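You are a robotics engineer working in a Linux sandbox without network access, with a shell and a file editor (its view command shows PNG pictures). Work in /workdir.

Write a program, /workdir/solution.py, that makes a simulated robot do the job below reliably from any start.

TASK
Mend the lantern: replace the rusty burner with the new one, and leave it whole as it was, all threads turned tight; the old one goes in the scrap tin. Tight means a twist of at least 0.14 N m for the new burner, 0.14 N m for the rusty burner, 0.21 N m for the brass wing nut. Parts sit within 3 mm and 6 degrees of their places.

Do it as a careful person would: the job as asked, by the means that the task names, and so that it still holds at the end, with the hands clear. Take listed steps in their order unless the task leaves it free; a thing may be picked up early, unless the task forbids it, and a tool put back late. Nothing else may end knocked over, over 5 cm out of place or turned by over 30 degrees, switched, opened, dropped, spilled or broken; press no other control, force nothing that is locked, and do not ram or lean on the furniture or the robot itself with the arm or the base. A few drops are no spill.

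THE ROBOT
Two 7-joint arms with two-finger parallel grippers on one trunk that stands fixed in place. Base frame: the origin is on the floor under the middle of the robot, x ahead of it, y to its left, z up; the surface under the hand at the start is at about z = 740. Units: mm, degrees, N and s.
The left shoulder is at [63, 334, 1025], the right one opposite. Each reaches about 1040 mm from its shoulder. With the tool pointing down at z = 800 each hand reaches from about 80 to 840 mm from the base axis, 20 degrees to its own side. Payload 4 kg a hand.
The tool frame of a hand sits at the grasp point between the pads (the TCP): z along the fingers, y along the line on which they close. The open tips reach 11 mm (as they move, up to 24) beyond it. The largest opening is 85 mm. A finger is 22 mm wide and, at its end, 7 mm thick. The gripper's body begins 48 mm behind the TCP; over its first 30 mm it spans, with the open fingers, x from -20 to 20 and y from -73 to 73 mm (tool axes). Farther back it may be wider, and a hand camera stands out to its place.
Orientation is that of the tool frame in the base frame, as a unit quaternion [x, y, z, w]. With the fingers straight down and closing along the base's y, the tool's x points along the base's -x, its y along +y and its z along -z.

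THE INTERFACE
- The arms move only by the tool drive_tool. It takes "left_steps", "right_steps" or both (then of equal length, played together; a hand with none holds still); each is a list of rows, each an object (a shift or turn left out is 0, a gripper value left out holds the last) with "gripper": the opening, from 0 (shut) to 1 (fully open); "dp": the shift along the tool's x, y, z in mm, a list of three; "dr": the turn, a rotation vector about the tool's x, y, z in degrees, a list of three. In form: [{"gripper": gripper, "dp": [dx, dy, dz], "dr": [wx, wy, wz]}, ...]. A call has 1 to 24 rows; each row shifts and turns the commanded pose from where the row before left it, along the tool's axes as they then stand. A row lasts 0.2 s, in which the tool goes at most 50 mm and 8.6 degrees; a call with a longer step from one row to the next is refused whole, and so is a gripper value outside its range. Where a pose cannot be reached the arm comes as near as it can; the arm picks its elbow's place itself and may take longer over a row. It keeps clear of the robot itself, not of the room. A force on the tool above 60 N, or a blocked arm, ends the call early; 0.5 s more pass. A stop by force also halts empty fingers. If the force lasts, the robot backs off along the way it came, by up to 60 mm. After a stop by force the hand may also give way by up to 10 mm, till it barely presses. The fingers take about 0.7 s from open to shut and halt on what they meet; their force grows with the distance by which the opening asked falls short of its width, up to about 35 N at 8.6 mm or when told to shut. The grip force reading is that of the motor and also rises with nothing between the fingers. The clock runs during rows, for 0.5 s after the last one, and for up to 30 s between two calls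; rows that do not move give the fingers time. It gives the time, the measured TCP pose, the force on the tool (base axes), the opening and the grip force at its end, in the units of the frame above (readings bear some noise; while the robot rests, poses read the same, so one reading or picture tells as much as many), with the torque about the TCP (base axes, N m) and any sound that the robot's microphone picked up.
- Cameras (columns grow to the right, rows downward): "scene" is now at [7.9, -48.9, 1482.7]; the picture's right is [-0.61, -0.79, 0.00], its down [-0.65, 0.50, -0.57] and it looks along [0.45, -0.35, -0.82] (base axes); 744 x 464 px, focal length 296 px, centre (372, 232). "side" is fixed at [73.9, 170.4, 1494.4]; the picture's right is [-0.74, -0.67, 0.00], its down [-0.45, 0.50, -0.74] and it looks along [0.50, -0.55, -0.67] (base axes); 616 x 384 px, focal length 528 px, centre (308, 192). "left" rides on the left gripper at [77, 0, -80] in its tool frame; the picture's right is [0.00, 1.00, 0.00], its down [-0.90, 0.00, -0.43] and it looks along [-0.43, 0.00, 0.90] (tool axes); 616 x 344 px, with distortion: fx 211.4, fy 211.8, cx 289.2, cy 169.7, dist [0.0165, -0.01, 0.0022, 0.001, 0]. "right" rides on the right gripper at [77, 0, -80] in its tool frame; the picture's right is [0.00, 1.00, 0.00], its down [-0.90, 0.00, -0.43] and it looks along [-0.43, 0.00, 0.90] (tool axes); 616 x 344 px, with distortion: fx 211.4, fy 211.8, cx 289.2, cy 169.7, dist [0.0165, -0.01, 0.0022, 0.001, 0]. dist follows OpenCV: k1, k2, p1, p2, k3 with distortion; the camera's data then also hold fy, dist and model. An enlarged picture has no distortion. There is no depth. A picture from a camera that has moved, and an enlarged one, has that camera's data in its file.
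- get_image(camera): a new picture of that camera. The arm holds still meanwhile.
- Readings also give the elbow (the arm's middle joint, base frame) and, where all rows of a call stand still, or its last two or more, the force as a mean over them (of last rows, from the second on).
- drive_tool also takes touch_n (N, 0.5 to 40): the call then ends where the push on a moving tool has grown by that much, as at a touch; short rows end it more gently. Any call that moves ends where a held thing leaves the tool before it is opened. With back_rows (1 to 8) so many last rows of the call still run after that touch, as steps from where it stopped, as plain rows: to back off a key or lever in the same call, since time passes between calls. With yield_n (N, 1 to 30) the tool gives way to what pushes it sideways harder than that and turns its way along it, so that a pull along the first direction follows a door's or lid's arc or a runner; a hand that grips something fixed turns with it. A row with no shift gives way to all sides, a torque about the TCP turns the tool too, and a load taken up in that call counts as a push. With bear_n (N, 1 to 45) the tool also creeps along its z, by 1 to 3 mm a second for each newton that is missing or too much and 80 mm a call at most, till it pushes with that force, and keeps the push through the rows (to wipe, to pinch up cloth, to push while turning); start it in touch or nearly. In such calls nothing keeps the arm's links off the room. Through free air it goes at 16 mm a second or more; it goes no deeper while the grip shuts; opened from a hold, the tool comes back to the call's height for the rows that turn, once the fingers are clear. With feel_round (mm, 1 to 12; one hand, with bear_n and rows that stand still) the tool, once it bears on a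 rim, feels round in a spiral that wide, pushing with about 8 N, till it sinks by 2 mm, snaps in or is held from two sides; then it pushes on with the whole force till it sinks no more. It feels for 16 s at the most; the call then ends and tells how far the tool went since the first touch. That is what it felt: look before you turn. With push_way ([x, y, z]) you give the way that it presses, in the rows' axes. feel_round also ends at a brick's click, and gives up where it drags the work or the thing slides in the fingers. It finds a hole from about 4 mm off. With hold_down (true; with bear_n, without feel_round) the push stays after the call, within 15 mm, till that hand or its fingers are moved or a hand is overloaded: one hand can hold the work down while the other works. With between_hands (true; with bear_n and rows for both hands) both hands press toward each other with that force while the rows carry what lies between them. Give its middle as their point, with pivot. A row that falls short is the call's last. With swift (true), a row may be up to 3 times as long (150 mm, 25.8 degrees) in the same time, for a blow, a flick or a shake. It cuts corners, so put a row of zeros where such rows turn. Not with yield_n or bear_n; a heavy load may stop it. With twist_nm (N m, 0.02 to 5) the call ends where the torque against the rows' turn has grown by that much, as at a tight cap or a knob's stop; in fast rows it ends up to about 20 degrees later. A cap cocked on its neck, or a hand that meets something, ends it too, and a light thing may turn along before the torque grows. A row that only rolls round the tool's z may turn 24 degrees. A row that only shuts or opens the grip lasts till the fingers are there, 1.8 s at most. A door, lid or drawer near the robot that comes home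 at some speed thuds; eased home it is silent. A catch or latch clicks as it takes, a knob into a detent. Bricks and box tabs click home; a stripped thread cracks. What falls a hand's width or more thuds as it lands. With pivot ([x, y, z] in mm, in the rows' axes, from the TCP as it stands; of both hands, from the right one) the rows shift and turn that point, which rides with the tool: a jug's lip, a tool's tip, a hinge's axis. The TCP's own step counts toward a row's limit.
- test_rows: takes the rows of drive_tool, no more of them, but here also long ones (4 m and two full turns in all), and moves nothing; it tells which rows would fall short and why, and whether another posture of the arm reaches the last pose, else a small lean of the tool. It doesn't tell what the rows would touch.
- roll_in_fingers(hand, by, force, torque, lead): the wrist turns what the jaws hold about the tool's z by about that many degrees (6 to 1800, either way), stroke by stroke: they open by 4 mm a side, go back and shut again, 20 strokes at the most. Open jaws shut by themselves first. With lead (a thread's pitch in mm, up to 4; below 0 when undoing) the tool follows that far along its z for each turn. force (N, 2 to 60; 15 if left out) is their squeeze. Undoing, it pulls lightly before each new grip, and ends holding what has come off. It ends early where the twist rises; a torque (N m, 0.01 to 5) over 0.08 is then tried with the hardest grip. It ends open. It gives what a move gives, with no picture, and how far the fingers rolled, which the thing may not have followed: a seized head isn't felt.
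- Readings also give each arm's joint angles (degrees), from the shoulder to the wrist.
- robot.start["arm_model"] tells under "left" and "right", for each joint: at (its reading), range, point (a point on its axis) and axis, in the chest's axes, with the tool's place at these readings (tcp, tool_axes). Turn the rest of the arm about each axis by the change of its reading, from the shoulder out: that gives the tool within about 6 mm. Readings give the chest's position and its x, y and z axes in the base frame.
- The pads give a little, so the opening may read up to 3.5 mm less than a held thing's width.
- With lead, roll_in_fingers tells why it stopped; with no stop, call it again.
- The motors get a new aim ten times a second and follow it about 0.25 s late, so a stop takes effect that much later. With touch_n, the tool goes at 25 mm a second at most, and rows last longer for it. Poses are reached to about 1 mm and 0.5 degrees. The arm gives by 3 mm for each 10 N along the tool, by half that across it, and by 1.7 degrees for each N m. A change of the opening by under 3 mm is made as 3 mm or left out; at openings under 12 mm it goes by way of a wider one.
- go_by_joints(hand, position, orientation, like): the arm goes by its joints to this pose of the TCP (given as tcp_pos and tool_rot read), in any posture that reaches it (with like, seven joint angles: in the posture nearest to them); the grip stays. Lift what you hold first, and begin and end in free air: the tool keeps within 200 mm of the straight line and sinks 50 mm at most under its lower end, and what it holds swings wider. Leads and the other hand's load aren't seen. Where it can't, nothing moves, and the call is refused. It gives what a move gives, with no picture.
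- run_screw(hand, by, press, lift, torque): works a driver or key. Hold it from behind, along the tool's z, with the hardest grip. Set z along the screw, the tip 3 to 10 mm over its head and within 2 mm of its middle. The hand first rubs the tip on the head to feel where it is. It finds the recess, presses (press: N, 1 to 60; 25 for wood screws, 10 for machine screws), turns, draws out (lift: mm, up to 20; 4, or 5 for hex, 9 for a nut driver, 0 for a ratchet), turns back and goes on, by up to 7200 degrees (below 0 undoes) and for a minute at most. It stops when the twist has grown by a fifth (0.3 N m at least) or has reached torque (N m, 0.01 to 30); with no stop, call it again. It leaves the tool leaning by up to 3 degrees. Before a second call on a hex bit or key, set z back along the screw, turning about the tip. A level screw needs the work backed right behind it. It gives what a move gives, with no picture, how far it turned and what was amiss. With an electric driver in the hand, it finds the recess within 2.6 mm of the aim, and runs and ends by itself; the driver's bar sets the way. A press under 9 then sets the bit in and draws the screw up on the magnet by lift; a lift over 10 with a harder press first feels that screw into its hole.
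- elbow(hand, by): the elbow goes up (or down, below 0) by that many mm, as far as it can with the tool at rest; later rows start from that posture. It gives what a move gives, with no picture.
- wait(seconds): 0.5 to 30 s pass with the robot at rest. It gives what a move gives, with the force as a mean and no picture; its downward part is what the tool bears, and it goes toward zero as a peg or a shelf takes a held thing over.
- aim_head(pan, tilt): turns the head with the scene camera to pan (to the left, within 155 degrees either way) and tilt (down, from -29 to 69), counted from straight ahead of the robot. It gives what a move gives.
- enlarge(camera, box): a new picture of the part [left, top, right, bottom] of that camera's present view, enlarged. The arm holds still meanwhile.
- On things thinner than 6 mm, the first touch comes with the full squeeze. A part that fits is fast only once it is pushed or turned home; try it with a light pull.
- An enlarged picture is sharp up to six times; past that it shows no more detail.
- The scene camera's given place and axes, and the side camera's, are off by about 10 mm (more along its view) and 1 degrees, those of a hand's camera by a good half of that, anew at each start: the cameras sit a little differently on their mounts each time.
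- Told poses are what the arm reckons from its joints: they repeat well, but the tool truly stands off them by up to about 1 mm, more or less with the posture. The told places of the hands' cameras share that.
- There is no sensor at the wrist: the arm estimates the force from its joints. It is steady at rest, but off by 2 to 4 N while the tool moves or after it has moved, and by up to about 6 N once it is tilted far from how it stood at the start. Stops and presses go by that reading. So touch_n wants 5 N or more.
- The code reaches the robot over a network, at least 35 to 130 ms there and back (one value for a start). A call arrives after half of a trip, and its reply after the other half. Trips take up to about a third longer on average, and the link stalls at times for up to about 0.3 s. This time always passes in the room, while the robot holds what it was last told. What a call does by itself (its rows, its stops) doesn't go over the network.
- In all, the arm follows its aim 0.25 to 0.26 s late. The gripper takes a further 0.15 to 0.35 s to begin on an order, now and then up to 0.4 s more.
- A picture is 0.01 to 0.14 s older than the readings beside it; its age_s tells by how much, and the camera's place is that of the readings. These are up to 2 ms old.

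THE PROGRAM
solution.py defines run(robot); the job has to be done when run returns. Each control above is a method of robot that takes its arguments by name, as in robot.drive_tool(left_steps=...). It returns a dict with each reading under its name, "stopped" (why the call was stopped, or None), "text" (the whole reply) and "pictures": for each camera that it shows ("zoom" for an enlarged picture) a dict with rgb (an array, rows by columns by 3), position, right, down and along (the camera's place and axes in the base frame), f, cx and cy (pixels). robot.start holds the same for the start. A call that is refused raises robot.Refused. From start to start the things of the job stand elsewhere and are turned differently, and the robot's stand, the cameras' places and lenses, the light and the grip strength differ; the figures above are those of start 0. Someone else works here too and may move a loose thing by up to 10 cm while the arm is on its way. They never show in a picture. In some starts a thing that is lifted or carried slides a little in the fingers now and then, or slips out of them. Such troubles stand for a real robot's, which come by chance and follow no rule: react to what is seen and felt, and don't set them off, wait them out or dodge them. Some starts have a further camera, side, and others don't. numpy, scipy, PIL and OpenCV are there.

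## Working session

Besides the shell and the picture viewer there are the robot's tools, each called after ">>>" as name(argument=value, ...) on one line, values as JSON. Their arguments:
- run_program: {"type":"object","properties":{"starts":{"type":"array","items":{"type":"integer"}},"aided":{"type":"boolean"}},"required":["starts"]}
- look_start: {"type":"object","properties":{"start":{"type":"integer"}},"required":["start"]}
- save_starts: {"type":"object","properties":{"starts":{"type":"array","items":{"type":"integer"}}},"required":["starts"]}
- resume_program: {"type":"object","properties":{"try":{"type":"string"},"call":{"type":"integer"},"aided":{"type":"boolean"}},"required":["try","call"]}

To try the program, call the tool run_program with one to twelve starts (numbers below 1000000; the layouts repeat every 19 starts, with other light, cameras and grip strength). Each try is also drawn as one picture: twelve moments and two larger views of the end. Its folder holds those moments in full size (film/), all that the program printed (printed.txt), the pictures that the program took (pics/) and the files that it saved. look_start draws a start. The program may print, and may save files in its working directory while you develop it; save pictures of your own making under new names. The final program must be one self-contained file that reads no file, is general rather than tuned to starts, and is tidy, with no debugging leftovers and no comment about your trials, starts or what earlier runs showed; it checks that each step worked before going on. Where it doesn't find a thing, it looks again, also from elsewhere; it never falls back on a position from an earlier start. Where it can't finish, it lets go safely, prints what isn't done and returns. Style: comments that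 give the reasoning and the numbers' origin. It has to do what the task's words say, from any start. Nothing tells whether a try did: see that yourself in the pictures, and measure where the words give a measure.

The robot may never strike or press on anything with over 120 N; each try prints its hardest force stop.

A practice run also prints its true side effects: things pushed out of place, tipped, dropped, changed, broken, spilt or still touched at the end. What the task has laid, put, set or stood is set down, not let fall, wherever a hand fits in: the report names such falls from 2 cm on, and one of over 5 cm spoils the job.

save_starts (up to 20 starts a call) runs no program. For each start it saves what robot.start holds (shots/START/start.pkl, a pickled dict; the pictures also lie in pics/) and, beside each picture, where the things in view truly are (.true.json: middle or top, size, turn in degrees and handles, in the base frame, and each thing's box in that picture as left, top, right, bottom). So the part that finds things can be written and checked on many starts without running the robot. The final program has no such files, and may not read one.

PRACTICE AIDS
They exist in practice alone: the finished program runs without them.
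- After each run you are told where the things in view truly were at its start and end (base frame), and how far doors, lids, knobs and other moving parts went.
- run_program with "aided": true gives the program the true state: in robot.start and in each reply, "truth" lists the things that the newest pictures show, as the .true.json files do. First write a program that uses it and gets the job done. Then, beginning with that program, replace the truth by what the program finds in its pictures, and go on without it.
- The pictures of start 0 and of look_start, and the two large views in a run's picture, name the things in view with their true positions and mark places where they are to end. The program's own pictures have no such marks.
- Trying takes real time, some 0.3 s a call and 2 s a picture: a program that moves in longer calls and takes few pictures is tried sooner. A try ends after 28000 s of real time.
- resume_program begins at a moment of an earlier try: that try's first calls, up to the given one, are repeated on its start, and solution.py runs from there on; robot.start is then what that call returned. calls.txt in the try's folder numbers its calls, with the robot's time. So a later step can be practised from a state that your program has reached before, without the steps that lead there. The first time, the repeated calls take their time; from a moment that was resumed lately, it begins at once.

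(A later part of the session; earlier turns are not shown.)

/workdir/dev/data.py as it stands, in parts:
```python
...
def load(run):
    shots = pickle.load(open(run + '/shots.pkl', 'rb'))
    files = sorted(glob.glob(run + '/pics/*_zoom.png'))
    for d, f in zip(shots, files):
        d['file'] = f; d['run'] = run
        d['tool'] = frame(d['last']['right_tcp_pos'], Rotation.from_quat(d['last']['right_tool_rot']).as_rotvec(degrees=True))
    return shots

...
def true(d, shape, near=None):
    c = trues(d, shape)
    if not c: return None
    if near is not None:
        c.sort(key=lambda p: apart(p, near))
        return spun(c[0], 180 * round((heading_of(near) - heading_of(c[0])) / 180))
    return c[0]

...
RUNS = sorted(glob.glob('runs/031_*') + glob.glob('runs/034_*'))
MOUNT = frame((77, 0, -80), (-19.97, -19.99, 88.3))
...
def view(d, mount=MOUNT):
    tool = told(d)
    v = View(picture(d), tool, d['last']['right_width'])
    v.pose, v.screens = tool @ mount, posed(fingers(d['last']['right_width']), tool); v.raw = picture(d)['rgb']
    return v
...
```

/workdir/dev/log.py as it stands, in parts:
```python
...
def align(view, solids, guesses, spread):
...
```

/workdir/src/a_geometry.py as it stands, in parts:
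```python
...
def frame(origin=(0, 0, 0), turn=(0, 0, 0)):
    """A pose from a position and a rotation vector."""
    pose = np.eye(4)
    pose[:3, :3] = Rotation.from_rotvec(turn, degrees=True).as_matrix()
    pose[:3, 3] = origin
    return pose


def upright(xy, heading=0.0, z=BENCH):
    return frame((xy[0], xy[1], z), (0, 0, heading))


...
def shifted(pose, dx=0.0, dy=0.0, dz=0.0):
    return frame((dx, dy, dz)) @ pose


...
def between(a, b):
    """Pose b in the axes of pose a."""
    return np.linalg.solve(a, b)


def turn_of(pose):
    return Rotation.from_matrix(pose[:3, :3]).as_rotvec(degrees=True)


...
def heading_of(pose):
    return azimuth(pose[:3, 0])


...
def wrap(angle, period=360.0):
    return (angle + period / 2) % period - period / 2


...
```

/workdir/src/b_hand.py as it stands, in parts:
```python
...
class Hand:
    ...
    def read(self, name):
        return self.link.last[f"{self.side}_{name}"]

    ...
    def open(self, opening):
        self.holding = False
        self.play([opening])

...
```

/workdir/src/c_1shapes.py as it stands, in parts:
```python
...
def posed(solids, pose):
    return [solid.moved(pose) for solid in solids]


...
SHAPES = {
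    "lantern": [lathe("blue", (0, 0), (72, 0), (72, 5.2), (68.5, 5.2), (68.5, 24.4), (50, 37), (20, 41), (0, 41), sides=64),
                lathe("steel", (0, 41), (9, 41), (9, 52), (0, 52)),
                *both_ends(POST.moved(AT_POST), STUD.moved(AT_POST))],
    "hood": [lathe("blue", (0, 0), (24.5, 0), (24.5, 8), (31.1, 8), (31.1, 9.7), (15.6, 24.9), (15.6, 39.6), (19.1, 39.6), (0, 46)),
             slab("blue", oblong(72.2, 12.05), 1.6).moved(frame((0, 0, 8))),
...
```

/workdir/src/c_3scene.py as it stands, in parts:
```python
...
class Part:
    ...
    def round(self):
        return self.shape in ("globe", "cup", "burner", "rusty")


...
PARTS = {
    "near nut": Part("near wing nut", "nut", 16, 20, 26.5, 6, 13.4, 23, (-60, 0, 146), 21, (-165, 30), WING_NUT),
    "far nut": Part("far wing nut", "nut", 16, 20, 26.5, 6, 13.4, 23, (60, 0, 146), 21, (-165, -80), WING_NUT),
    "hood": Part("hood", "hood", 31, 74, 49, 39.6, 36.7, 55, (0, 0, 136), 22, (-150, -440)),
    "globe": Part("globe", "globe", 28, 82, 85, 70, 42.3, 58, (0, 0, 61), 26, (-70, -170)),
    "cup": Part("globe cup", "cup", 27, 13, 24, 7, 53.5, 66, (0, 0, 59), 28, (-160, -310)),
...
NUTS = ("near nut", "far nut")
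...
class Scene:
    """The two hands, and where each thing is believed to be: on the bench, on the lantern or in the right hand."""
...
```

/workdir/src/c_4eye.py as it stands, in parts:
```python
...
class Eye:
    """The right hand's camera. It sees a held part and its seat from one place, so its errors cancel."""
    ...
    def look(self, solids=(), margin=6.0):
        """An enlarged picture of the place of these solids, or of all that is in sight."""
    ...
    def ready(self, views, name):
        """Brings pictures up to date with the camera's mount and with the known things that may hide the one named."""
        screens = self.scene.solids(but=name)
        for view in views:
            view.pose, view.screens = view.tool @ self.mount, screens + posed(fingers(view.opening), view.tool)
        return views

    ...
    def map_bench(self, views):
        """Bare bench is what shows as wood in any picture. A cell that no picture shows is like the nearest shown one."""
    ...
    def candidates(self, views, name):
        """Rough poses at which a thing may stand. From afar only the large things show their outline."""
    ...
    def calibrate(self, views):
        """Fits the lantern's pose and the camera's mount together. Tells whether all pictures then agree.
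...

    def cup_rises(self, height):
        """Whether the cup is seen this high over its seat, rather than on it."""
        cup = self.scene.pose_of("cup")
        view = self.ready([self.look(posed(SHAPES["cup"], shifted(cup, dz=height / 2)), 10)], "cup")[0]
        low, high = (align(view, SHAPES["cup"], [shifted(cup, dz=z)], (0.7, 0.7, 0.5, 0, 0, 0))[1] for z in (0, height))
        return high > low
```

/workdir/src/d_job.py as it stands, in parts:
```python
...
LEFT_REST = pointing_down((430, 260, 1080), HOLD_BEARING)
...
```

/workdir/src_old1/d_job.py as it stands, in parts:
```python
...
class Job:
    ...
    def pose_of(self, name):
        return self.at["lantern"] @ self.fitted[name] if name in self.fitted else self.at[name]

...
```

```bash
        stopped = hand.play(steps or [None], opening)
        if stopped and length(hand.read("wrist_force")) > 20:
            raise Trouble("the hand met something on its way")
        hand.arrive(goal)

    def strain(self, tool, opening, but=None):
        """How poor a low pose is for the right hand: infinite out of reach, large close to things."""
        if not (self.right.reaches(tool) and self.right.reaches(shifted(tool, dz=55))):
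            return math.inf
        points = apply(tool, hand_points(opening))
        clear = np.min(np.maximum(*gaps(points, self.obstacles(but))), initial=99)
        unknown = np.mean([self.eye.room(point) < 10 for point in points[::3]] * (points[::3, 2] < BENCH + 250))
        return 20 * max(0, 18 - clear) + 300 * unknown + abs(wrap(heading_of(tool) - WORK_HEADING)) / 6

    def grip_on(self, name, pose, bearing, lean=0.0):
        """The tool's pose for a part standing at `pose`; a leaning hand turns about the pads' lower end."""
        part = PARTS[name]
        pad = tip_depth(part.width) - 4
        point = pose[:3, 3] + UP * (part.grip - pad + abs(lean) / 6)
        return pointing_down(point, bearing, lean) @ frame((0, 0, -pad))

    def above(self, name, tool):
        """The pose over a grip, with the tips 10 mm clear of the part's top."""
        part = PARTS[name]
        return shifted(tool, dz=max(0, part.height - part.grip + tip_depth(part.opening) + 10))

    def choose_grip(self, name, goal=None):
        """Bearing and lean for taking a part off the bench. The hand leans out only to reach far things."""
        pose, part = self.at[name], PARTS[name]
        turns = (0, 180) if part.shape in ("nut", "hood") else range(0, 360, 15)

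        def cost(choice):
            tool = self.grip_on(name, pose, *choice)
            then = 0 if goal is None else self.strain(goal @ between(pose, tool), part.opening, name)
            return self.strain(tool, part.opening + 8, name) + then + 6 * abs(choice[1])

        best = min(((heading_of(pose) + turn, lean) for turn in turns for lean in (0, 8, -8, 16, -16, 25, -25)),
                   key=cost)
        if cost(best) == math.inf:
            raise Trouble(f"the {part.label} is out of reach")
        return best

    # ------------------------------------------------------------ finding

    def look_round(self, place, height=1100.0, solids=()):
        """Four pictures from over a place, a quarter turn of the wrist apart."""
        hand = self.right
        out = np.subtract(place, hand.shoulder[:2])
        place = hand.shoulder[:2] + out * min(1, 615 / length(out))
        first = 135 if hand.read("joint angles")[6] > 0 else -135
        views = []
        for i in range(4):
            if i:
                hand.roll(-first * 2 / 3)
            point = place + (-1) ** i * 25 * toward(azimuth(out) + 90)
            self.travel(pointing_down((*point, height), azimuth(out) + first * (1 - 2 * i / 3)), 85)
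            views.append(self.eye.look(solids, 25))
        hand.lift_elbow()
        return views

    def search(self, name):
        """Finds a thing that isn't where it was believed to be: first from here, then from other places."""
        hand, heading = self.right, heading_of(self.at.get(name, np.eye(4)))
        self.forget(name)
        hand.move(shifted(hand.aim, dz=max(0, BENCH + 200 - hand.aim[2, 3])), 30)
        hand.open(85)
        for lookout in (None, *LOOKOUTS):
            views = [self.eye.look()] if lookout is None else self.look_round(lookout)
            for pose in self.eye.candidates(views, name):
                self.at[name] = pose
                with contextlib.suppress(Trouble):    # a patch that can't be reached is passed over
                    self.travel(shifted(self.above(name, self.grip_on(name, pose, *self.choose_grip(name))), dz=20))
                    if self.eye.on_bench(name, rough=True):
                        self.at[name] = facing(self.at[name], heading)
                        return
                self.forget(name)
        raise Trouble(f"the {PARTS[name].label} is not to be found")

    def confirm(self, name):
        """Measures the thing under the hand. Tells whether it was there; if not, it has now been found elsewhere."""
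        if self.eye.on_bench(name):
            return True
        self.search(name)
        return False

    # ------------------------------------------------------------ picking up and setting down

    def close_on(self, name, tool):
        """From above a part: down round it and shut. Tells whether the grip reads as it should."""
        hand, part = self.right, PARTS[name]
        hand.move(self.above(name, tool), 15)
        blocked = hand.move(tool, 5, touch_n=10)
        if not blocked and abs(hand.shut() - part.width) < 2.5:
            return True
        hand.open(part.opening)
        hand.move(self.above(name, tool), 10)
        return False

    def take(self, name, pose):
        """Notes that the part at `pose` is now in the fingers, with its y along their line."""
        tool = self.right.pose
        if name != "lantern":
            pose = spun(pose, heading_of(tool) - heading_of(pose))
        self.forget(name)
        self.load, self.in_hand = name, between(tool, pose)
        self.right.holding = True

    def let_go(self, opening):
        self.load = None
        self.right.open(opening)

    def pick_up(self, name, goal=None):
        """Lifts a part off the bench. The last look is from just above it, since it may be moved meanwhile."""
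        part = PARTS[name]
        for _ in range(6):
            bearing, lean = self.choose_grip(name, goal)
            before = self.at[name]
            self.travel(self.above(name, self.grip_on(name, before, bearing, lean)), part.opening + 8)
            if not self.confirm(name):
                continue
            pose = self.at[name]
            turned = wrap(heading_of(pose) - heading_of(before), 180) if part.shape in ("nut", "hood") else 0
            if abs(turned) < 15 and self.close_on(name, self.grip_on(name, pose, bearing + turned, lean)):
                self.take(name, pose)
                self.right.rise(10, 4)
                return pose
        raise Trouble(f"could not grip the {part.label}")

    def spot_for(self, name):
        """The free place nearest to the part's wish, with room for the open hand all round."""
        need = 95 if name == "hood" else 65
        things = np.vstack([self.obstacles(), (*self.work, 90, 0)])
        spots = np.array([(x, y, 0) for x in range(300, 660, 10) for y in range(-720, 60, 10)], float)
        free = np.minimum(gaps(spots, things)[0].min(axis=1) - 12, [self.eye.room(spot) for spot in spots])
        reach = np.linalg.norm(spots[:, :2] - self.right.shoulder[:2], axis=1)
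        cost = np.linalg.norm(spots[:, :2] - self.work - PARTS[name].spot, axis=1) + 20 * np.maximum(0, need - free)
        cost += 1000 * ((reach < 290) | (reach > 620) | (spots[:, 1] > self.work[1] + 50))
        return spots[np.argmin(cost), :2]

    def heading_for(self, goal, but=None):
        """The goal for the load, turned as suits the hand best."""
        opening = PARTS[self.load].opening + 8
        return min((spun(goal, turn) for turn in range(0, 360, 15)),
                   key=lambda pose: self.strain(pose @ np.linalg.inv(self.in_hand), opening, but))

    def set_down(self, goal):
        """Carries the load to `goal`, lowers it till it touches, lets go and sees that it stands there."""
        hand, name = self.right, self.load
        self.travel(shifted(goal @ np.linalg.inv(self.in_hand), dz=10))
        if name != "lantern":
            self.eye.in_hand()
        tool = goal @ np.linalg.inv(self.in_hand)
        hand.move(shifted(tool, dz=6), 3)
        if not hand.move(shifted(tool, dz=-8), 2, touch_n=6) or hand.pose[2, 3] > tool[2, 3] + 5:
            hand.move(shifted(tool, dz=15), 5)
            raise Trouble(f"the {PARTS[name].label} does not come to rest")
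        self.at[name] = upright(self.pose_of(name)[:2, 3], heading_of(self.pose_of(name)), goal[2, 3])
        self.let_go(PARTS[name].opening + 4)
        hand.move(self.above(name, hand.aim), 15)
        self.confirm(name)

    def park(self):
        self.set_down(self.heading_for(upright(self.spot_for(self.load), WORK_HEADING)))


# ---------------------------------------------------------------- the job

class Job(Carrier):
    def __init__(self, robot):
        super().__init__(robot)
        self.home = None                  # where the lantern stood
        self.held_at = None               # its pose when the left hand came down on it
        self.engaged = {name: PARTS[name].thread.run for name in (*NUTS, "rusty")}     # degrees screwed in

    # ------------------------------------------------------------ getting ready

    def survey(self):
        """Finds the lantern, sets the camera right by it, and then finds the rest."""
        self.left.unfold(LEFT_REST)
        spot = pointing_down((*LOOKOUTS[0], 1100), 0)
        self.right.unfold(spun(spot, self.right.outward(spot) + math.copysign(135, self.right.read("joint angles")[6])))
        for lookout in LOOKOUTS:
            views = self.look_round(lookout)
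            self.eye.map_bench(views)
            if any(self.calibrate_on(pose) for pose in self.eye.candidates(views, "lantern")):
                break
        else:
            raise Trouble("the lantern is not to be found")
        for name in ("tin", "new"):
            self.at[name] = next(self.eye.candidates(views, name), None)
            if self.at[name] is None:
                self.forget(name)
                self.search(name)
        self.eye.map_bench(views)
        self.choose_work_place()

    def calibrate_on(self, pose):
        self.at["lantern"] = facing(pose, WORK_HEADING)
        if self.eye.room(pose[:2, 3] - (130, 0)) > 0 or True:
            if self.eye.calibrate(self.look_round(pose[:2, 3], 1000, posed(self.shape_of("lantern"), pose))):
                return True
        self.forget("lantern")
        return False

    def choose_work_place(self):
        """Free bench for the tank and, to its left, for the low camera of the hand that holds it."""
        tin = placed(outline("tin"), self.at["tin"])

        def cost(place):
            points = np.array([(*(place + r * toward(HOLD_BEARING)), 0) for r in (0, 100, 160, 220)])
            free = np.minimum(gaps(points, tin)[0].min(axis=1), [self.eye.room(point) for point in points])
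            return length(place - WORK_PLACE) + 10 * np.maximum(0, (115, 50, 50, 50) - free).sum()

        self.work = min((WORK_PLACE + (x, y) for x in range(-80, 41, 10) for y in range(-120, 121, 10)), key=cost)

    def carry_lantern(self, goal):
        """Moves the whole lantern by its cap, 10 mm over the bench."""
        for _ in range(4):
            if apart(self.at["lantern"], goal) < 8 and abs(wrap(self.posts - heading_of(goal))) < 4:
                return
            try:
                stood = self.pick_up("lantern", goal)
                self.home = stood if self.home is None else self.home
                self.set_down(goal)
            except Trouble:
                self.recover("lantern")
        raise Trouble("the lantern does not get to its place")

    # ------------------------------------------------------------ the left hand

    def hold_down(self):
        """The shut left fingers press on the tank's flat top, so that the threads can't turn the lantern.

        They lean in at 30 degrees with the camera underneath, which leaves the room between the posts to the
        right hand. They touch 48 mm from the middle: farther out the top is a steep bevel.
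        """
        hand = self.left
        self.travel(self.above("lantern", self.grip_on("lantern", self.at["lantern"], self.posts - 30)), 70)
        for _ in range(3):
            before = self.at["lantern"]
            tip = np.append(before[:2, 3] + 48 * toward(HOLD_BEARING), BENCH + 38)
            press = pointing_down(tip, HOLD_BEARING, -60) @ frame((-11, 0, -24))
            outside = shifted(press, *(80 * toward(HOLD_BEARING)), 70)
            hand.move(shifted(outside, dz=110), opening=0)
            hand.lift_elbow()
            hand.move(outside, 25)
            hand.arrive(outside)
            if self.eye.on_bench("lantern") and apart(self.at["lantern"], before) < 4:
                break
            self.withdraw_left()
            self.confirm("lantern")
        else:
            raise Trouble("the lantern does not stay where it is")
        press = shifted(press, *(self.at["lantern"] - before)[:2, 3])
        hand.move(shifted(press, dz=12), 20)
        touched = hand.move(shifted(press, dz=-8), 2, touch_n=6)
        if not touched or abs(hand.pose[2, 3] - press[2, 3]) > 6:
            hand.move(outside, 20)
            self.withdraw_left()
            raise Trouble("the left hand does not find the tank's top")
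        self.hold, self.held_at = hand.pose, self.at["lantern"]
        how = dict(bear_n=32, hold_down=True, push_way=(-UP @ press[:3, :3]).round(3).tolist())
        idle = np.array(hand.read("wrist_force"))
        hand.play([None] * 5, **how)
        for _ in range(2):                # the arm gives unevenly and would shove the tank sideways: ease that off
            drag = (hand.read("wrist_force") - idle)[:2]
            if length(drag) > 4:
                hand.play([shifted(hand.aim, *(0.35 * drag)), None, None], **how)

    def withdraw_left(self):
        hand = self.left
        hand.move(shifted(hand.aim, *(60 * toward(HOLD_BEARING)), 80), 25)
        hand.move(LEFT_REST)
        hand.lift_elbow()

    def release_hold(self):
        """The press has taken the commanded pose about 20 mm below the tool, so the lift is longer by that."""
        if self.hold is not None:
            self.right.move(shifted(self.right.aim, dz=max(0, BENCH + 240 - self.right.aim[2, 3])), 30)
            self.left.rise(35, 5)
            self.left.move(shifted(self.left.aim, *(40 * toward(HOLD_BEARING)), 25), 20)
            self.withdraw_left()
            self.hold = None

    def keep_hold(self):
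        """Holds the lantern down, anew if the push has faded or a tight thread has dragged the tank."""
        if self.hold is not None and (self.left.read("wrist_force")[2] < 18 or apart(self.at["lantern"], self.held_at) > 6):
            self.release_hold()
        if self.hold is None:
            self.hold_down()

    # ------------------------------------------------------------ threads

    def stroke_back(self, name, angle):
        """Lets go, swings the wrist back and grips again."""
        hand, part = self.right, PARTS[name]
        lift = part.thread.lift if angle else 0
        high = shifted(hand.aim, dz=lift)
        swing = hand.rolls(high, angle)
        steps = [high, None, *swing, None, *line(swing[-1], shifted(swing[-1], dz=-lift), 10)] if lift else swing
        hand.holding = False
        hand.play([part.opening, *steps, None, 0.0])
        if abs(hand.width - part.width) > 2.5:
            raise Trouble(f"lost the grip on the {part.label}")

    def bearing_on(self, name):
        """The hand's bearing, counted from the posts' line."""
        thread = PARTS[name].thread
        middle = (thread.low + thread.high) / 2
        return middle + wrap(heading_of(self.right.aim) - self.posts - middle)

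    def turn(self, name, angle, pace, **options):
        """Turns the gripped part, following its thread's lead. Returns why it stopped."""
        hand, thread = self.right, PARTS[name].thread
        before, engaged = self.bearing_on(name), self.engaged[name]
        along = np.clip(engaged, 0, thread.run) - np.clip(engaged - angle, 0, thread.run)
        stopped = hand.roll(angle, thread.pitch * along / 360, pace, **options)
        self.engaged[name] -= self.bearing_on(name) - before
        return stopped

    def comes_free(self):
        """A light pull: a thread that still holds stops it within 3 mm."""
        hand = self.right
        start = hand.aim
        if hand.rise(8, 2, touch_n=8):
            hand.move(start, 3)
            return False
        return True

    def unscrew(self, name):
        """Turns the gripped part off its thread. The first stroke, against the tight thread, is a slow one."""
        hand, part = self.right, PARTS[name]
        thread, pace = part.thread, 12
        while self.engaged[name] > 100 or not self.comes_free():
            if self.engaged[name] < -1400:
                raise Trouble(f"the {part.label} does not come off")
            if self.bearing_on(name) > thread.high - 20:
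                self.stroke_back(name, thread.low - thread.high)
            self.turn(name, thread.high - self.bearing_on(name), pace)
            pace = 23
        self.take(name, upright(hand.pose[:2, 3], 0, hand.pose[2, 3] - part.grip))
        hand.rise(part.hover - 7, 5)

    def screw_home(self, name):
        """Turns the held part, which rests on its thread's mouth, till it is tight.

        A stroke ends where the twist has grown by 0.4 N m, about twice what is asked. Some of that is the arm's own
        friction, so a last 14 degrees follow; the twist that goes away as the fingers open is then the thread's.
        """
        hand, part = self.right, PARTS[name]
        thread, last_pull = part.thread, -math.inf
        self.load, self.fitted[name], self.engaged[name] = None, frame(part.seat), 0.0
        hand.holding = False
        while self.engaged[name] < thread.run + 900:
            if self.bearing_on(name) < thread.low + 20:
                self.stroke_back(name, thread.high - thread.low)
            pace = 23 if self.engaged[name] < thread.run - 300 else 10
            if not self.turn(name, thread.low - self.bearing_on(name), pace, twist_nm=0.4):
                continue
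            again = self.engaged[name] - last_pull < 25
            if self.bearing_on(name) < thread.low + 12 and not thread.lift:
                self.stroke_back(name, 60)
            self.turn(name, -14, 5)
            last_pull, twist = self.engaged[name], hand.read("wrist_torque")[2]
            hand.open(part.opening)
            if again or abs(twist - hand.read("wrist_torque")[2]) > 0.25:
                if self.engaged[name] < 0.87 * thread.run:
                    raise Trouble(f"the {part.label} binds before it is home")
                return
            self.stroke_back(name, 0)
        self.engaged[name] = 0.0
        raise Trouble(f"the {part.label} does not get tight")

    # ------------------------------------------------------------ parts on the lantern

    def clear_of(self, name):
        """Lifts the open fingers off a part on the lantern; between the posts they first turn well clear of those."""
        hand = self.right
        if PARTS[name].thread is BURNER and hand.aim[2, 3] < self.seat_of(name)[2, 3] + 60:
            hand.roll(-35 - self.bearing_on(name))
        hand.move(self.above(name, hand.aim), 12)

    def measure_fitted(self, name):
        """From above a part on the lantern: measures both. Tells whether the part is there."""
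        if not self.eye.on_bench("lantern") and not self.eye.on_bench("lantern", rough=True):
            self.release_hold()
            self.search("lantern")
            raise Trouble("the lantern has been moved")
        return self.eye.on_lantern(name)

    def go_over(self, name):
        """Goes above a part's seat. From straight along the posts, the near one would hide the parts between them."""
        bearing = self.posts - 32 * PARTS[name].round
        self.travel(self.above(name, self.grip_on(name, self.seat_of(name), bearing)), PARTS[name].opening)
        return bearing

    def take_off(self, name):
        hand, part = self.right, PARTS[name]
        if part.thread:
            self.keep_hold()
        hand.lift_elbow()
        bearing = self.go_over(name)
        if not self.measure_fitted(name):
            raise Trouble(f"the {part.label} is not on its seat")
        pose = self.pose_of(name)
        if part.thread:
            pose[2, 3] = self.seat_of(name)[2, 3] + part.thread.pitch * max(0, part.thread.run - max(self.engaged[name], 0)) / 360
        if not part.round:
            bearing = heading_of(facing(pose, self.posts + 60 * (name in NUTS)))
        tool = self.grip_on(name, pose, bearing)
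        hand.roll(hand.spin_to(tool))
        if not self.close_on(name, tool):
            raise Trouble(f"no grip on the {part.label}")
        if part.thread:
            self.unscrew(name)
        else:
            self.take(name, pose)
            if name == "globe":
                self.shed_cup()
            hand.move(shifted(tool, dz=part.hover + 6), 4)

    def shed_cup(self):
        """The cup tends to cling to the globe; wagging it against the burner, which it rings, strips it off."""
        base = self.right.aim
        for _ in range(4):
            self.right.play([shifted(base, dz=z) @ frame((0, y, 0)) for y, z in
                             ((0, 3), (6, 3), (6, 5), (-6, 5), (-6, 7), (6, 7), (6, 9), (0, 9))])
            if not self.eye.cup_rises(9):
                return
        self.right.move(base, 3)
        raise Trouble("the cup clings to the globe")

    def tool_for(self, seat):
        """The tool's pose that has the load on this seat. A thread starts at the high end of the wrist's stroke."""
        part = PARTS[self.load]
        bearing = self.posts + (part.thread.high if part.thread else -32 * part.round)
        if not part.round and not part.thread:
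            return facing(seat, bearing) @ np.linalg.inv(self.in_hand)
        return spun(seat, bearing - heading_of(seat @ np.linalg.inv(self.in_hand))) @ np.linalg.inv(self.in_hand)

    def put_on(self):
        """Lowers the load onto its seat, or onto its thread's mouth. The height at the touch tells whether it went in."""
        hand, name = self.right, self.load
        part = PARTS[name]
        mouth = part.thread.pitch * part.thread.run / 360 if part.thread else 0
        self.travel(shifted(self.tool_for(self.seat_of(name)), dz=part.hover + 10))
        for attempt in range(3):
            if not self.eye.in_hand() or tilt_of(self.pose_of(name)) > (3 if part.thread else 10):
                raise Trouble(f"the {part.label} has shifted in the fingers")
            tool = self.tool_for(self.eye.seat(name))
            hand.move(shifted(tool, dz=part.hover), 3)
            hand.trim()
            hand.play(line(shifted(tool, dz=part.hover), shifted(tool, dz=mouth - 5), 2), touch_n=6)
            if hand.pose[2, 3] - tool[2, 3] - mouth > 2.3 and (attempt or name in NUTS):
                hand.play([None] * 3, bear_n=8, feel_round=3)
            if abs(hand.pose[2, 3] - tool[2, 3] - mouth) < 2.3:
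                return
            hand.move(shifted(hand.aim, dz=tool[2, 3] + part.hover + 10 - hand.aim[2, 3]), 4)
        raise Trouble(f"the {part.label} does not go on")

    def refit(self):
        name = self.load
        part = PARTS[name]
        self.put_on()
        if part.thread:
            self.screw_home(name)
        else:
            self.fitted[name] = frame(part.seat)
            self.let_go(part.opening)
        self.clear_of(name)
        if name in NUTS:
            self.right.lift_elbow()
        if not self.measure_fitted(name) or length(self.fitted[name][:3, 3] - part.seat) > 2.5:
            raise Trouble(f"the {part.label} does not sit in its place")

    def scrap(self):
        """Sets the load down in the middle of the tin, after a look at the tin from just over its rim."""
        for _ in range(3):
            goal = self.heading_for(shifted(self.at["tin"], dz=TIN_FLOOR), but="tin")
            self.travel(shifted(goal @ np.linalg.inv(self.in_hand), dz=50))
            if self.eye.on_bench("tin"):
                goal[:2, 3] = self.at["tin"][:2, 3]
                self.set_down(goal)
                return
            self.at["tin"] = next(self.eye.candidates([self.eye.look()], "tin"), self.at["tin"])
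        self.park()
        self.search("tin")
        raise Trouble("the scrap tin was not in its place")

    # ------------------------------------------------------------ the whole job

    def recover(self, name):
        """After a mishap: frees the hand and finds out where the part is."""
        hand, part = self.right, PARTS[name]
        if self.load and hand.holding:
            with contextlib.suppress(Dropped):
                if name == "lantern":
                    self.set_down(upright(self.pose_of(name)[:2, 3], heading_of(self.pose_of(name))))
                else:
                    self.park()
                return
        over_seat = name != "lantern" and apart(hand.pose, self.seat_of(name)) < 70
        if name == "lantern" and self.load:
            self.at[name] = upright(self.pose_of(name)[:2, 3], heading_of(self.pose_of(name)))
        if self.load and part.thread:
            self.engaged[name] = 0.0
        self.let_go(part.opening)
        self.clear_of(name)
        if over_seat and name not in self.at:
            self.go_over(name)
            if self.measure_fitted(name):
                return
        self.search(name)

    def move_part(self, name, deliver):
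        """Takes a part from where it is and delivers it. After a mishap it starts over from where the part then is."""
        for attempt in range(4):
            try:
                if deliver == self.refit and PARTS[name].thread:
                    self.keep_hold()
                if name in self.fitted:
                    self.take_off(name)
                else:
                    self.pick_up(name)
                deliver()
                return
            except Trouble:
                if attempt == 3:
                    raise
                self.recover(name)

    def put_back(self):
        self.release_hold()
        self.carry_lantern(self.home)

    def steps(self):
        """The new burner is parked first: that clears the place of work and brings it within easy reach."""
        def each(names, wording, deliver):
            return [(wording.format(PARTS[name].label), functools.partial(self.move_part, name, deliver)) for name in names]

        return [("find the things", self.survey),
                *each(["new"], "put the {} ready", self.park),
                ("draw the lantern near", lambda: self.carry_lantern(upright(self.work, WORK_HEADING))),
                *each([*NUTS, "hood", "globe", "cup"], "take the {} off", self.park),
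                *each(["rusty"], "put the {} in the scrap tin", self.scrap),
                *each(["new", "cup", "globe", "hood", *NUTS], "fit the {}", self.refit),
                ("put the lantern back", self.put_back)]

    def stand_clear(self):
        """Sets down whatever is held and lifts both hands away, as far as that can be done."""
        hand = self.right
        with contextlib.suppress(Trouble, hand.link.robot.Refused):
            if hand.holding:
                self.recover(self.load)
        with contextlib.suppress(Trouble, hand.link.robot.Refused):
            if not hand.holding:
                hand.open(min(85, hand.width + 10))
                hand.move(shifted(hand.aim, dz=max(0, BENCH + 270 - hand.aim[2, 3])), 25)
            self.release_hold()


def run(robot):
    job = Job(robot)
    steps = job.steps()
    for index, (_, step) in enumerate(steps):
        try:
            step()
        except (Trouble, robot.Refused) as trouble:
            print(f"Stopped: {trouble}. Not done: {'; '.join(wording for wording, _ in steps[index:])}.")
            break
    else:
        print("The lantern is whole again with the new burner in it, and the rusty one is in the scrap tin.")
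    job.stand_clear()
EOF
python - <<'EOF'
s=open('src/a_geometry.py').read()
s=s.replace("import copy\nimport math","import contextlib\nimport copy\nimport functools\nimport math")
s=s.replace('''def length(vector):''','''def facing(pose, heading):
    """The pose, or the same turned by half a turn, whichever is nearer to this heading."""
    return spun(pose, 180 * round((heading - heading_of(pose)) / 180))


def length(vector):''')
open('src/a_geometry.py','w').write(s)
s=open('src/b_hand.py').read()
s=s.replace('''    @staticmethod
    def rolls''','''    def trim(self):
        """Before a close fit: where the tool stands off its aim by more than the readings scatter, the aim is at fault."""
        if apart(self.pose, self.aim) > 0.7:
            self.aim = shifted(self.aim, *(self.pose - self.aim)[:2, 3])

    @staticmethod
    def rolls''')
open('src/b_hand.py','w').write(s)
s=open('src/d_job.py').read()
s=s.replace("LOOKOUTS = [","LEFT_REST = pointing_down((430, 260, 1080), HOLD_BEARING)\nLOOKOUTS = [")
s=s.replace('''        if self.eye.room(pose[:2, 3] - (130, 0)) > 0 or True:
            if self.eye.calibrate(self.look_round(pose[:2, 3], 1000, posed(self.shape_of("lantern"), pose))):
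                return True
''','''        if self.eye.calibrate(self.look_round(pose[:2, 3], 1000, posed(self.shape_of("lantern"), pose))):
            return True
''')
open('src/d_job.py','w').write(s)
EOF
cat > dev/log.py <<'EOF'


import pickle, traceback, sys
LOG = open('log.txt', 'w')
SHOTS = []
_count = [0]
_call = Link.call
JOB = [None]
_truth = [[]]
_TN = {"nut": "wing nut", "hood": "lantern hood", "globe": "glass globe", "cup": "globe cup", "rusty": "rusty burner",
       "burner": "new burner", "lantern": "lantern tank", "tin": "scrap tin"}
_SKIP = ('play', 'move', 'rise', 'roll', 'move_part', 'run', '_run', '<module>', '<lambda>', '<genexpr>', '_logged', '_fit', 'look', 'fit')


def _f(v, n=1):
    return ' '.join('%.*f' % (n, x) for x in v)


def _where(depth=3):
    f = sys._getframe(1)
    where = []
    while f is not None:
        if f.f_code.co_name not in _SKIP and 'self' in f.f_locals:
            where.append(f.f_code.co_name)
        f = f.f_back
    return '/'.join(reversed(where[:depth]))


def _state(job):
    more = {k: copy.deepcopy(getattr(job, k)) for k in ('home', 'held_at', 'engaged', 'work') if hasattr(job, k)}
    more.update({'eye.' + k: getattr(job.eye, k) for k in ('told', 'wood', 'bare', 'clear')})
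    more['eye.lens'] = {k: v for k, v in job.eye.lens.items() if k != 'rgb'}
    more['size'] = job.eye.lens['rgb'].shape
    return dict(at={a: b.copy() for a, b in job.at.items() if b is not None}, fitted={a: b.copy() for a, b in job.fitted.items()},
                load=job.load, in_hand=job.in_hand, hold=job.hold, mount=job.eye.mount, more=more)


def _logged(self, name, **k):
    reply = _call(self, name, **k)
    _count[0] += 1
    where = _where()
    o, job = self.last, JOB[0]
    truth = [t for t in reply.get('truth', []) if 'centre' in t]
    if name in ('enlarge', 'get_image'):
        _truth[0] = reply.get('truth', [])
        pic = list(reply['pictures'].values())[0]
        SHOTS.append(dict(call=_count[0], where=where, args=k, cam={a: b for a, b in pic.items() if a != 'rgb'}, truth=reply.get('truth'),
                          last={a: b for a, b in o.items() if a.startswith(('left', 'right', 't')) and a not in ('text', 'truth')}, fits=[], **_state(job)))
        LOG.write('%d %s PIC\n' % (_count[0], where))
        return reply
    h = 'left' if 'left_steps' in k or k.get('hand') == 'left' else 'right'
    T = frame(o[h + '_tcp_pos'], Rotation.from_quat(o[h + '_tool_rot']).as_rotvec(degrees=True))
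    near = sorted(truth, key=lambda t: length(np.subtract(t['centre'], T[:3, 3] - (0, 0, 25))))[:1] + [t for t in truth if 'tank' in t['name']]
    extra = [l[:100] for l in reply['text'].split('\n') if l and not l.startswith(('left', 'right', 'chest', 'head', 't:'))]
    LOG.write('%d t%.0f %s %s%s [%s] b%.0f F[%s] Tz%.2f w%.1f J%.0f,%.0f e%.0f L%.0f %s %s\n' % (
        _count[0], o['t'], where, h[0].upper(), len(k.get(h + '_steps', [])) or name, _f(T[:3, 3]), heading_of(T), _f(o[h + '_wrist_force'], 0), o[h + '_wrist_torque'][2],
        o[h + '_width'], o[h + '_joint angles'][2], o[h + '_joint angles'][6], o[h + '_elbow'][2], o['left_wrist_force'][2],
        ' '.join('|%s %s y%g t%g' % (t['name'].split()[-1], _f(t['centre'], 0), t['yaw'], t['tilt']) for t in near), extra or ''))
    return reply


Link.call = _logged
_init = Job.__init__


def _init_logged(self, robot):
    _init(self, robot)
    JOB[0] = self


Job.__init__ = _init_logged
_align = align


def align(view, solids, guesses, spread):
    pose, rating = _align(view, solids, guesses, spread)
    f = sys._getframe(1)
    name = next((g.f_locals['name'] for g in (f, f.f_back) if isinstance(g.f_locals.get('name'), str)), None)
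    c = [t for t in _truth[0] if name and _TN[PARTS[name].shape] in t['name']]
    c.sort(key=lambda t: length(np.subtract(t.get('centre', t.get('top'))[:2], pose[:2, 3])))
    e = ''
    if c:
        t = c[0]
        e = 'err %s h%.1f (t%g z%g)' % (_f(pose[:2, 3] - t.get('centre', t.get('top'))[:2]), wrap(heading_of(pose) - t['yaw'], 180), t.get('tilt', 0), t.get('foot_top_z', [0])[0])
    d = between(guesses[len(guesses) // 2], pose)
    LOG.write('   # fit %s %s r%.2f at [%s] d[%s | %s] %s\n' % (_where(2), name, rating, _f(pose[:3, 3]), _f(d[:3, 3]), _f(turn_of(d)), e))
    if SHOTS: SHOTS[-1]['fits'].append((name, pose, rating, _where(1), guesses, spread))
    return pose, rating


def _trouble(self, *a):
    Exception.__init__(self, *a)
    LOG.write('   # TROUBLE %s: %s\n' % (_where(), a))
    print('!', _count[0], a[0])


Trouble.__init__ = _trouble
_run = run


def run(robot):
    try:
        _run(robot)
    except Exception as e:
        LOG.write(traceback.format_exc())
        print('EXC', repr(e)[:200], 'at call', _count[0])
    finally:
        if JOB[0]: LOG.write('mount %s %s\n' % (_f(between(JOB[0].eye.told, JOB[0].eye.mount)[:3, 3]), _f(turn_of(between(JOB[0].eye.told, JOB[0].eye.mount)), 2)))
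        LOG.close()
        pickle.dump(SHOTS, open('shots.pkl', 'wb'))
EOF
cat > dev/mk.py <<'EOF'
"""mk.py real|final [try call codefile]"""
import sys,pickle,base64,zlib,glob
mode=sys.argv[1]
R=lambda f:open('/workdir/'+f).read()
s=''.join(open(f).read() for f in sorted(glob.glob('/workdir/src/*.py')))
if len(sys.argv)>2:
    shots=[d for d in pickle.load(open('/workdir/'+sys.argv[2]+'/shots.pkl','rb')) if d['call']<=int(sys.argv[3])]
    d=shots[-1]; st={k:d.get(k) for k in ('at','fitted','load','in_hand','hold','mount','more')}
    st['more']['eye.clear']=st['more']['eye.clear'].round().astype('int16')
    s+='''

import pickle, base64, zlib
def run(robot):
    st = pickle.loads(zlib.decompress(base64.b64decode(%r)))
    lens = dict(st['more'].pop('eye.lens'), rgb=np.zeros(st['more'].pop('size'), np.uint8))
    robot.start.setdefault('pictures', {})['right'] = lens
    self = Job(robot)
    self.at, self.fitted, self.load, self.in_hand, self.hold = st['at'], st['fitted'], st['load'], st['in_hand'], st['hold']
    self.eye.mount = st['mount']
    for k, v in st['more'].items(): setattr(self.eye if k.startswith('eye.') else self, k.split('.')[-1], v)
    self.right.holding = self.load is not None
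    _count[0] = %d
    hand = self.right
''' % (base64.b64encode(zlib.compress(pickle.dumps(st))).decode(),int(sys.argv[3]))+''.join('    '+l+'\n' for l in open(sys.argv[4]).read().split('\n'))
if mode!='final': s+=R('dev/log.py')
open('/workdir/solution.py','w').write(s)
compile(s,'solution.py','exec')
EOF
python dev/mk.py real && python -m pyflakes solution.py 2>&1 | head
```

```text
python3.13: No module named pyflakes
```

```bash
cd /workdir && cat > tmp/t_survey.py <<'EOF'
import sys; sys.path.insert(0,'dev')
from data import *
import time, types
np.set_printoptions(precision=2,suppress=True,linewidth=200)
mounts=pickle.load(open('tmp/mounts.pkl','rb'))
def mk():
    sc=Scene.__new__(Scene); sc.at={}; sc.fitted={n: frame(PARTS[n].seat) for n in (*NUTS,"hood","globe","cup","rusty")}; sc.load=None; sc.hold=None
    sc.left=types.SimpleNamespace(width=85,pose=LEFT_REST)
    e=Eye.__new__(Eye); e.scene=sc; e.mount=e.told=MOUNT; return sc,e
if __name__=='__main__':
  for r in RUNS:
    s=load(r); vs=[view(d) for d in s[:4]]; sc,e=mk(); t=time.time()
    e.map_bench(vs); out=[]
    for name in ('lantern','tin','new'):
        shape=PARTS[name].shape
        T=next((true(d,shape) for d in s[:4] if true(d,shape) is not None),None)
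        if shape=='tin': T=next(upright(t['top'],t['yaw']) for d in s[:4] for t in d['truth'] if t['name']=='scrap tin' and 'top' in t)
        P=next(e.candidates(vs,name)); sc.at[name]=P
        out.append('%s %s %.1f'%(name,(P-T)[:2,3].round(1),wrap(heading_of(P)-heading_of(T),180)*(name!='new')))
        if name=='lantern':
            ok=e.calibrate([view(d) for d in s[4:8]]); P=sc.at[name]
            out.append('cal %s %s %.1f'%(ok,(P-T)[:2,3].round(1),wrap(heading_of(P)-heading_of(T),180)))
            if r in mounts: m=between(mounts[r],e.mount); out.append('dm %s %s'%(m[:3,3],turn_of(m)))
    e.map_bench(vs)
    for d in s:
        if 'cup_stays' in d['where']:
            v=view(d,e.mount); C=true(d,'cup'); L=true(d,'lantern'); L=L if L is not None else d['at']['lantern']; cup=d['at']['lantern']@d['fitted']['cup']
            v.screens+=posed(SHAPES['lantern'],L)
            out.append('cup z%d %s'%(C[2,3],np.array([align(v,SHAPES['cup'],[shifted(cup,dz=z)],(.7,.7,.5,0,0,0))[1] for z in (0,9)])))
    print(r[-11:],' | '.join(out),'%.1fs'%(time.time()-t))
EOF
python tmp/t_survey.py
```

```text
/031_start0 lantern [-0.   5.1] 0.6 | cal True [ 0.2 -0.2] 0.5 | tin [0.1 0.9] 0.6 | new [2. 0.] -0.0 | cup z806 [0.25 0.49] | cup z806 [0.26 0.48] | cup z799 [0.51 0.28] 4.9s
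031_start10 lantern [1.8 0.6] -0.5 | cal True [ 0.4 -0.5] -0.0 | dm [ 0.85 -0.34  0.52] [-0.09 -0.19  0.28] | tin [-2.2 -1.9] -0.1 | new [-2. -7.] 0.0 | cup z806 [0.26 0.35] | cup z806 [0.25 0.34] | cup z806 [0.27 0.35] | cup z806 [0.27 0.35] | cup z806 [0.27 0.35] | cup z806 [0.26 0.34] | cup z806 [0.27 0.35] | cup z806 [0.25 0.34] | cup z806 [0.26 0.34] | cup z806 [0.26 0.35] 6.7s
031_start12 lantern [ 0.4 -5.2] -0.3 | cal True [0.3 0.1] -0.4 | dm [ 0.52 -0.45  0.08] [-0.18 -0.19  0.18] | tin [-1.2  1.2] -0.2 | new [-3. -5.] 0.0 | cup z805 [0.36 0.4 ] | cup z805 [0.35 0.38] | cup z805 [0.36 0.38] | cup z805 [0.35 0.38] | cup z805 [0.35 0.38] | cup z799 [0.48 0.33] 5.6s
031_start13 lantern [0.7 1.7] 0.1 | cal True [0.9 0.6] 0.0 | dm [-0.31 -0.57  0.53] [ 0.02 -0.12 -0.2 ] | tin [ 2.2 -0.6] 0.7 | new [ 1. -1.] 0.0 | cup z799 [0.46 0.26] 5.5s
/031_start4 lantern [-7.6 -0.6] -0.2 | cal True [-0.1  0.6] 0.0 | dm [0.31 0.01 0.45] [-0.06 -0.22  0.31] | tin [-0.7 -0.8] 3.2 | new [-4. -4.] 0.0 | cup z799 [0.52 0.28] 5.2s
/031_start6 lantern [-1.3 -2.4] 2.6 | cal True [ 0.2 -0.1] 0.4 | tin [0.2 0.8] 0.4 | new [-5.  5.] 0.0 4.5s
/034_start1 lantern [0.9 1. ] 0.6 | cal True [ 0.3 -0.1] -0.1 | dm [0.03 0.03 0.22] [ 0.08 -0.05  0.04] | tin [-0.  0.] -0.0 | new [ 2. -5.] -0.0 | cup z799 [0.52 0.33] 4.8s
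034_start11 lantern [-4.   1.3] -0.4 | cal True [0.4 0.1] 0.1 | dm [ 0.17 -0.21  0.45] [-0.14 -0.09  0.1 ] | tin [ 1.6 -0.5] -0.1 | new [ 0. -6.] 0.0 | cup z799 [0.46 0.28] 4.6s
034_start17 lantern [-4.   2.4] 0.8 | cal True [-0.5  0.1] 0.2 | dm [-0.05 -0.21 -0.03] [-0.13  0.08  0.11] | tin [-0.2 -0.3] 0.3 | new [ 3. -1.] 0.0 | cup z799 [0.51 0.33] 4.9s
034_start21 lantern [-4.8  0.8] -0.6 | cal True [ 0.2 -0.2] -0.3 | dm [-0.13  0.12  0.44] [0.05 0.   0.03] | tin [-1.4 -0.6] -0.7 | new [-1. -7.] -0.0 | cup z799 [0.48 0.31] 4.8s
/034_start3 lantern [-11.9   5.5] 1.9 | cal True [ 0.2 -0.7] -0.4 | dm [0.6  0.07 0.52] [ 0.03 -0.12  0.23] | tin [-1.1 -0.3] -0.1 | new [-4. -6.] -0.0 | cup z799 [0.49 0.31] 4.7s
/034_start6 lantern [-1.2 -2.4] 2.5 | cal True [ 0.  -0.1] 0.4 | dm [ 0.08 -0.29 -0.1 ] [-0.13  0.02 -0.11] | tin [0.5 0.6] 0.1 | new [-5.  5.] 0.0 | cup z799 [0.45 0.32] 4.7s
```

```bash
cd /workdir && python - <<'EOF'
s=open('src/c_4eye.py').read()
a=s.index('    def cup_rises')
s=s[:a]+'''    def cup_rises(self, height):
        """Whether the cup is seen about this high over its seat, rather than on it."""
        cup = self.scene.pose_of("cup")
        view = self.ready([self.look(posed(SHAPES["cup"], shifted(cup, dz=height / 2)), 10)], "cup")[0]
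        low, high = (align(view, SHAPES["cup"], [shifted(cup, dz=z)], (0.7, 0.7, z / 7, 0, 0, 0))[1] for z in (0, height))
        return high > low
'''
open('src/c_4eye.py','w').write(s)
s=open('src/d_job.py').read()
s=s.replace("cup_rises(9)","cup_rises(7)")
open('src/d_job.py','w').write(s)
EOF
python dev/mk.py real
```

```text
(no output)
```

>>> run_program(starts=[2,5,7,1], aided=true)

```text
start 2: the program ran to its end; ended at 528 s after 253 calls; force stops 0; side effects: lantern old is still touched; picture: runs/037_start2/film.png
truly, at the start (base frame, mm): lantern tank middle [585.0, -230.0, 820.0], turned -75.0 degrees; globe cup middle [585.0, -230.0, 805.0], turned -75.0 degrees; glass globe middle [585.0, -230.0, 842.0], turned -75.0 degrees; lantern hood middle [585.0, -230.0, 913.0], turned -75.0 degrees; new burner middle [554.0, 34.0, 759.0], turned 68.0 degrees; brass wing nut middle [570.0, -172.0, 896.0], turned -75.0 degrees; brass wing nut middle [600.0, -288.0, 896.0], turned -75.0 degrees; rusty burner middle [585.0, -230.0, 802.0], turned -75.0 degrees; scrap tin top [575.0, -450.0, 744.0], turned -90.0 degrees; scrap tin middle [575.0, -450.0, 757.0], turned -90.0 degrees
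truly, at the end (base frame, mm): lantern tank middle [541.0, -141.0, 820.0], turned -15.0 degrees; globe cup middle [381.0, -452.0, 746.0], turned 18.0 degrees; glass globe middle [471.0, -310.0, 781.0], turned 18.0 degrees; lantern hood middle [391.0, -580.0, 777.0], turned -15.0 degrees; new burner middle [380.0, -340.0, 759.0], turned 67.0 degrees; brass wing nut middle [369.0, -111.0, 750.0], turned -45.0 degrees; brass wing nut middle [370.0, -221.0, 750.0], turned -15.0 degrees; rusty burner middle [590.0, -303.0, 961.0], turned 154.0 degrees; scrap tin top [575.0, -450.0, 744.0], turned -90.0 degrees; scrap tin middle [575.0, -450.0, 757.0], turned -90.0 degrees; fork bracket middle [510.0, 292.0, 802.0], turned -90.0 degrees; fork bracket middle [585.0, 292.0, 802.0], turned -90.0 degrees; lantern leaflet middle [817.0, -559.0, 873.0], turned -95.0 degrees
! 237 the rusty burner does not come to rest
! 242 the rusty burner does not come to rest
Stopped: the rusty burner does not come to rest. Not done: put the rusty burner in the scrap tin; fit the new burner; fit the globe cup; fit the globe; fit the hood; fit the near wing nut; fit the far wing nut; put the lantern back.
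! 247 the rusty burner does not come to rest

start 5: the program ran to its end; ended at 1147 s after 518 calls; force stops 0; side effects: none; picture: runs/037_start5/film.png
truly, at the start (base frame, mm): lantern tank middle [590.0, -231.0, 820.0], turned -88.0 degrees; globe cup middle [590.0, -231.0, 805.0], turned -88.0 degrees; glass globe middle [590.0, -231.0, 842.0], turned -88.0 degrees; lantern hood middle [590.0, -231.0, 913.0], turned -88.0 degrees; new burner middle [498.0, -89.0, 759.0], turned -169.0 degrees; brass wing nut middle [588.0, -171.0, 896.0], turned -88.0 degrees; brass wing nut middle [593.0, -291.0, 896.0], turned -88.0 degrees; rusty burner middle [590.0, -231.0, 802.0], turned -88.0 degrees; scrap tin top [575.0, -400.0, 744.0], turned -90.0 degrees; scrap tin middle [575.0, -400.0, 757.0], turned -90.0 degrees
truly, at the end (base frame, mm): lantern tank middle [590.0, -230.0, 820.0], turned -87.0 degrees; globe cup middle [590.0, -230.0, 805.0], turned -87.0 degrees; glass globe middle [591.0, -231.0, 842.0], turned -85.0 degrees; lantern hood middle [589.0, -230.0, 913.0], turned -87.0 degrees; new burner middle [590.0, -230.0, 802.0], turned -9.0 degrees; brass wing nut middle [587.0, -170.0, 896.0], turned 18.0 degrees; brass wing nut middle [593.0, -290.0, 896.0], turned 19.0 degrees; rusty burner middle [576.0, -399.0, 763.0], turned 153.0 degrees; scrap tin top [575.0, -400.0, 744.0], turned -90.0 degrees; scrap tin middle [575.0, -400.0, 757.0], turned -90.0 degrees; fork bracket middle [510.0, 342.0, 802.0], turned -90.0 degrees; fork bracket middle [585.0, 342.0, 802.0], turned -90.0 degrees; lantern leaflet middle [844.0, -423.0, 873.0], turned -91.0 degrees
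! 298 the globe has shifted in the fingers
! 388 the far wing nut has shifted in the fingers
! 418 lost the grip on the far wing nut
The lantern is whole again with the new burner in it, and the rusty one is in the scrap tin.

start 7: the program ran to its end; ended at 961 s after 435 calls; force stops 0; side effects: none; picture: runs/037_start7/film.png
truly, at the start (base frame, mm): lantern tank middle [553.0, -148.0, 820.0], turned -123.0 degrees; globe cup middle [553.0, -148.0, 805.0], turned -123.0 degrees; glass globe middle [553.0, -148.0, 842.0], turned -123.0 degrees; lantern hood middle [553.0, -148.0, 913.0], turned -123.0 degrees; new burner middle [550.0, 121.0, 759.0], turned 106.0 degrees; brass wing nut middle [586.0, -98.0, 896.0], turned -123.0 degrees; brass wing nut middle [520.0, -198.0, 896.0], turned -123.0 degrees; rusty burner middle [553.0, -148.0, 802.0], turned -123.0 degrees; scrap tin top [575.0, -400.0, 744.0], turned -90.0 degrees; scrap tin middle [575.0, -400.0, 757.0], turned -90.0 degrees; lantern leaflet middle [788.0, -332.0, 873.0], turned -88.0 degrees; fork bracket middle [510.0, 342.0, 802.0], turned -90.0 degrees; fork bracket middle [585.0, 342.0, 802.0], turned -90.0 degrees
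truly, at the end (base frame, mm): lantern tank middle [554.0, -147.0, 820.0], turned -123.0 degrees; globe cup middle [554.0, -148.0, 805.0], turned -122.0 degrees; glass globe middle [555.0, -146.0, 842.0], turned -121.0 degrees; lantern hood middle [554.0, -147.0, 913.0], turned -123.0 degrees; new burner middle [554.0, -147.0, 802.0], turned 50.0 degrees; brass wing nut middle [587.0, -97.0, 896.0], turned -27.0 degrees; brass wing nut middle [521.0, -198.0, 896.0], turned -11.0 degrees; rusty burner middle [575.0, -400.0, 763.0], turned -28.0 degrees; scrap tin top [575.0, -400.0, 744.0], turned -90.0 degrees; fork bracket middle [510.0, 342.0, 802.0], turned -90.0 degrees; fork bracket middle [585.0, 342.0, 802.0], turned -90.0 degrees; lantern leaflet middle [788.0, -332.0, 873.0], turned -88.0 degrees; scrap tin middle [575.0, -400.0, 757.0], turned -90.0 degrees
The lantern is whole again with the new burner in it, and the rusty one is in the scrap tin.

start 1: the program ran to its end; ended at 911 s after 464 calls; force stops 0; side effects: lantern nut0 is still touched; picture: runs/037_start1/film.png
truly, at the start (base frame, mm): lantern tank middle [627.0, -209.0, 820.0], turned -107.0 degrees; globe cup middle [627.0, -209.0, 805.0], turned -107.0 degrees; glass globe middle [627.0, -209.0, 842.0], turned -107.0 degrees; lantern hood middle [627.0, -209.0, 913.0], turned -107.0 degrees; new burner middle [419.0, 104.0, 759.0], turned 17.0 degrees; brass wing nut middle [645.0, -151.0, 896.0], turned -107.0 degrees; brass wing nut middle [609.0, -266.0, 896.0], turned -107.0 degrees; rusty burner middle [627.0, -209.0, 802.0], turned -107.0 degrees; scrap tin top [575.0, -400.0, 744.0], turned -90.0 degrees; scrap tin middle [575.0, -400.0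, 757.0], turned -90.0 degrees; fork bracket middle [510.0, 342.0, 802.0], turned -90.0 degrees; fork bracket middle [585.0, 342.0, 802.0], turned -90.0 degrees
truly, at the end (base frame, mm): lantern tank middle [538.0, -143.0, 820.0], turned 162.0 degrees; globe cup middle [539.0, -142.0, 805.0], turned 166.0 degrees; glass globe middle [540.0, -143.0, 842.0], turned 166.0 degrees; lantern hood middle [539.0, -143.0, 913.0], turned 162.0 degrees; new burner middle [538.0, -143.0, 802.0], turned -112.0 degrees; brass wing nut middle [367.0, -222.0, 953.0], turned 165.0 degrees; brass wing nut middle [481.0, -125.0, 896.0], turned -84.0 degrees; rusty burner middle [574.0, -401.0, 763.0], turned -27.0 degrees; scrap tin top [575.0, -400.0, 744.0], turned -90.0 degrees; fork bracket middle [510.0, 342.0, 802.0], turned -90.0 degrees; fork bracket middle [585.0, 342.0, 802.0], turned -90.0 degrees; scrap tin middle [575.0, -400.0, 757.0], turned -90.0 degrees
! 302 the globe does not sit in its place
! 327 the globe does not sit in its place
! 419 the far wing nut has shifted in the fingers
! 433 the part slipped out of the fingers
! 448 the far wing nut has shifted in the fingers
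! 453 the far wing nut does not come to rest
Stopped: the far wing nut does not come to rest. Not done: fit the far wing nut; put the lantern back.
! 458 the far wing nut does not come to rest
```

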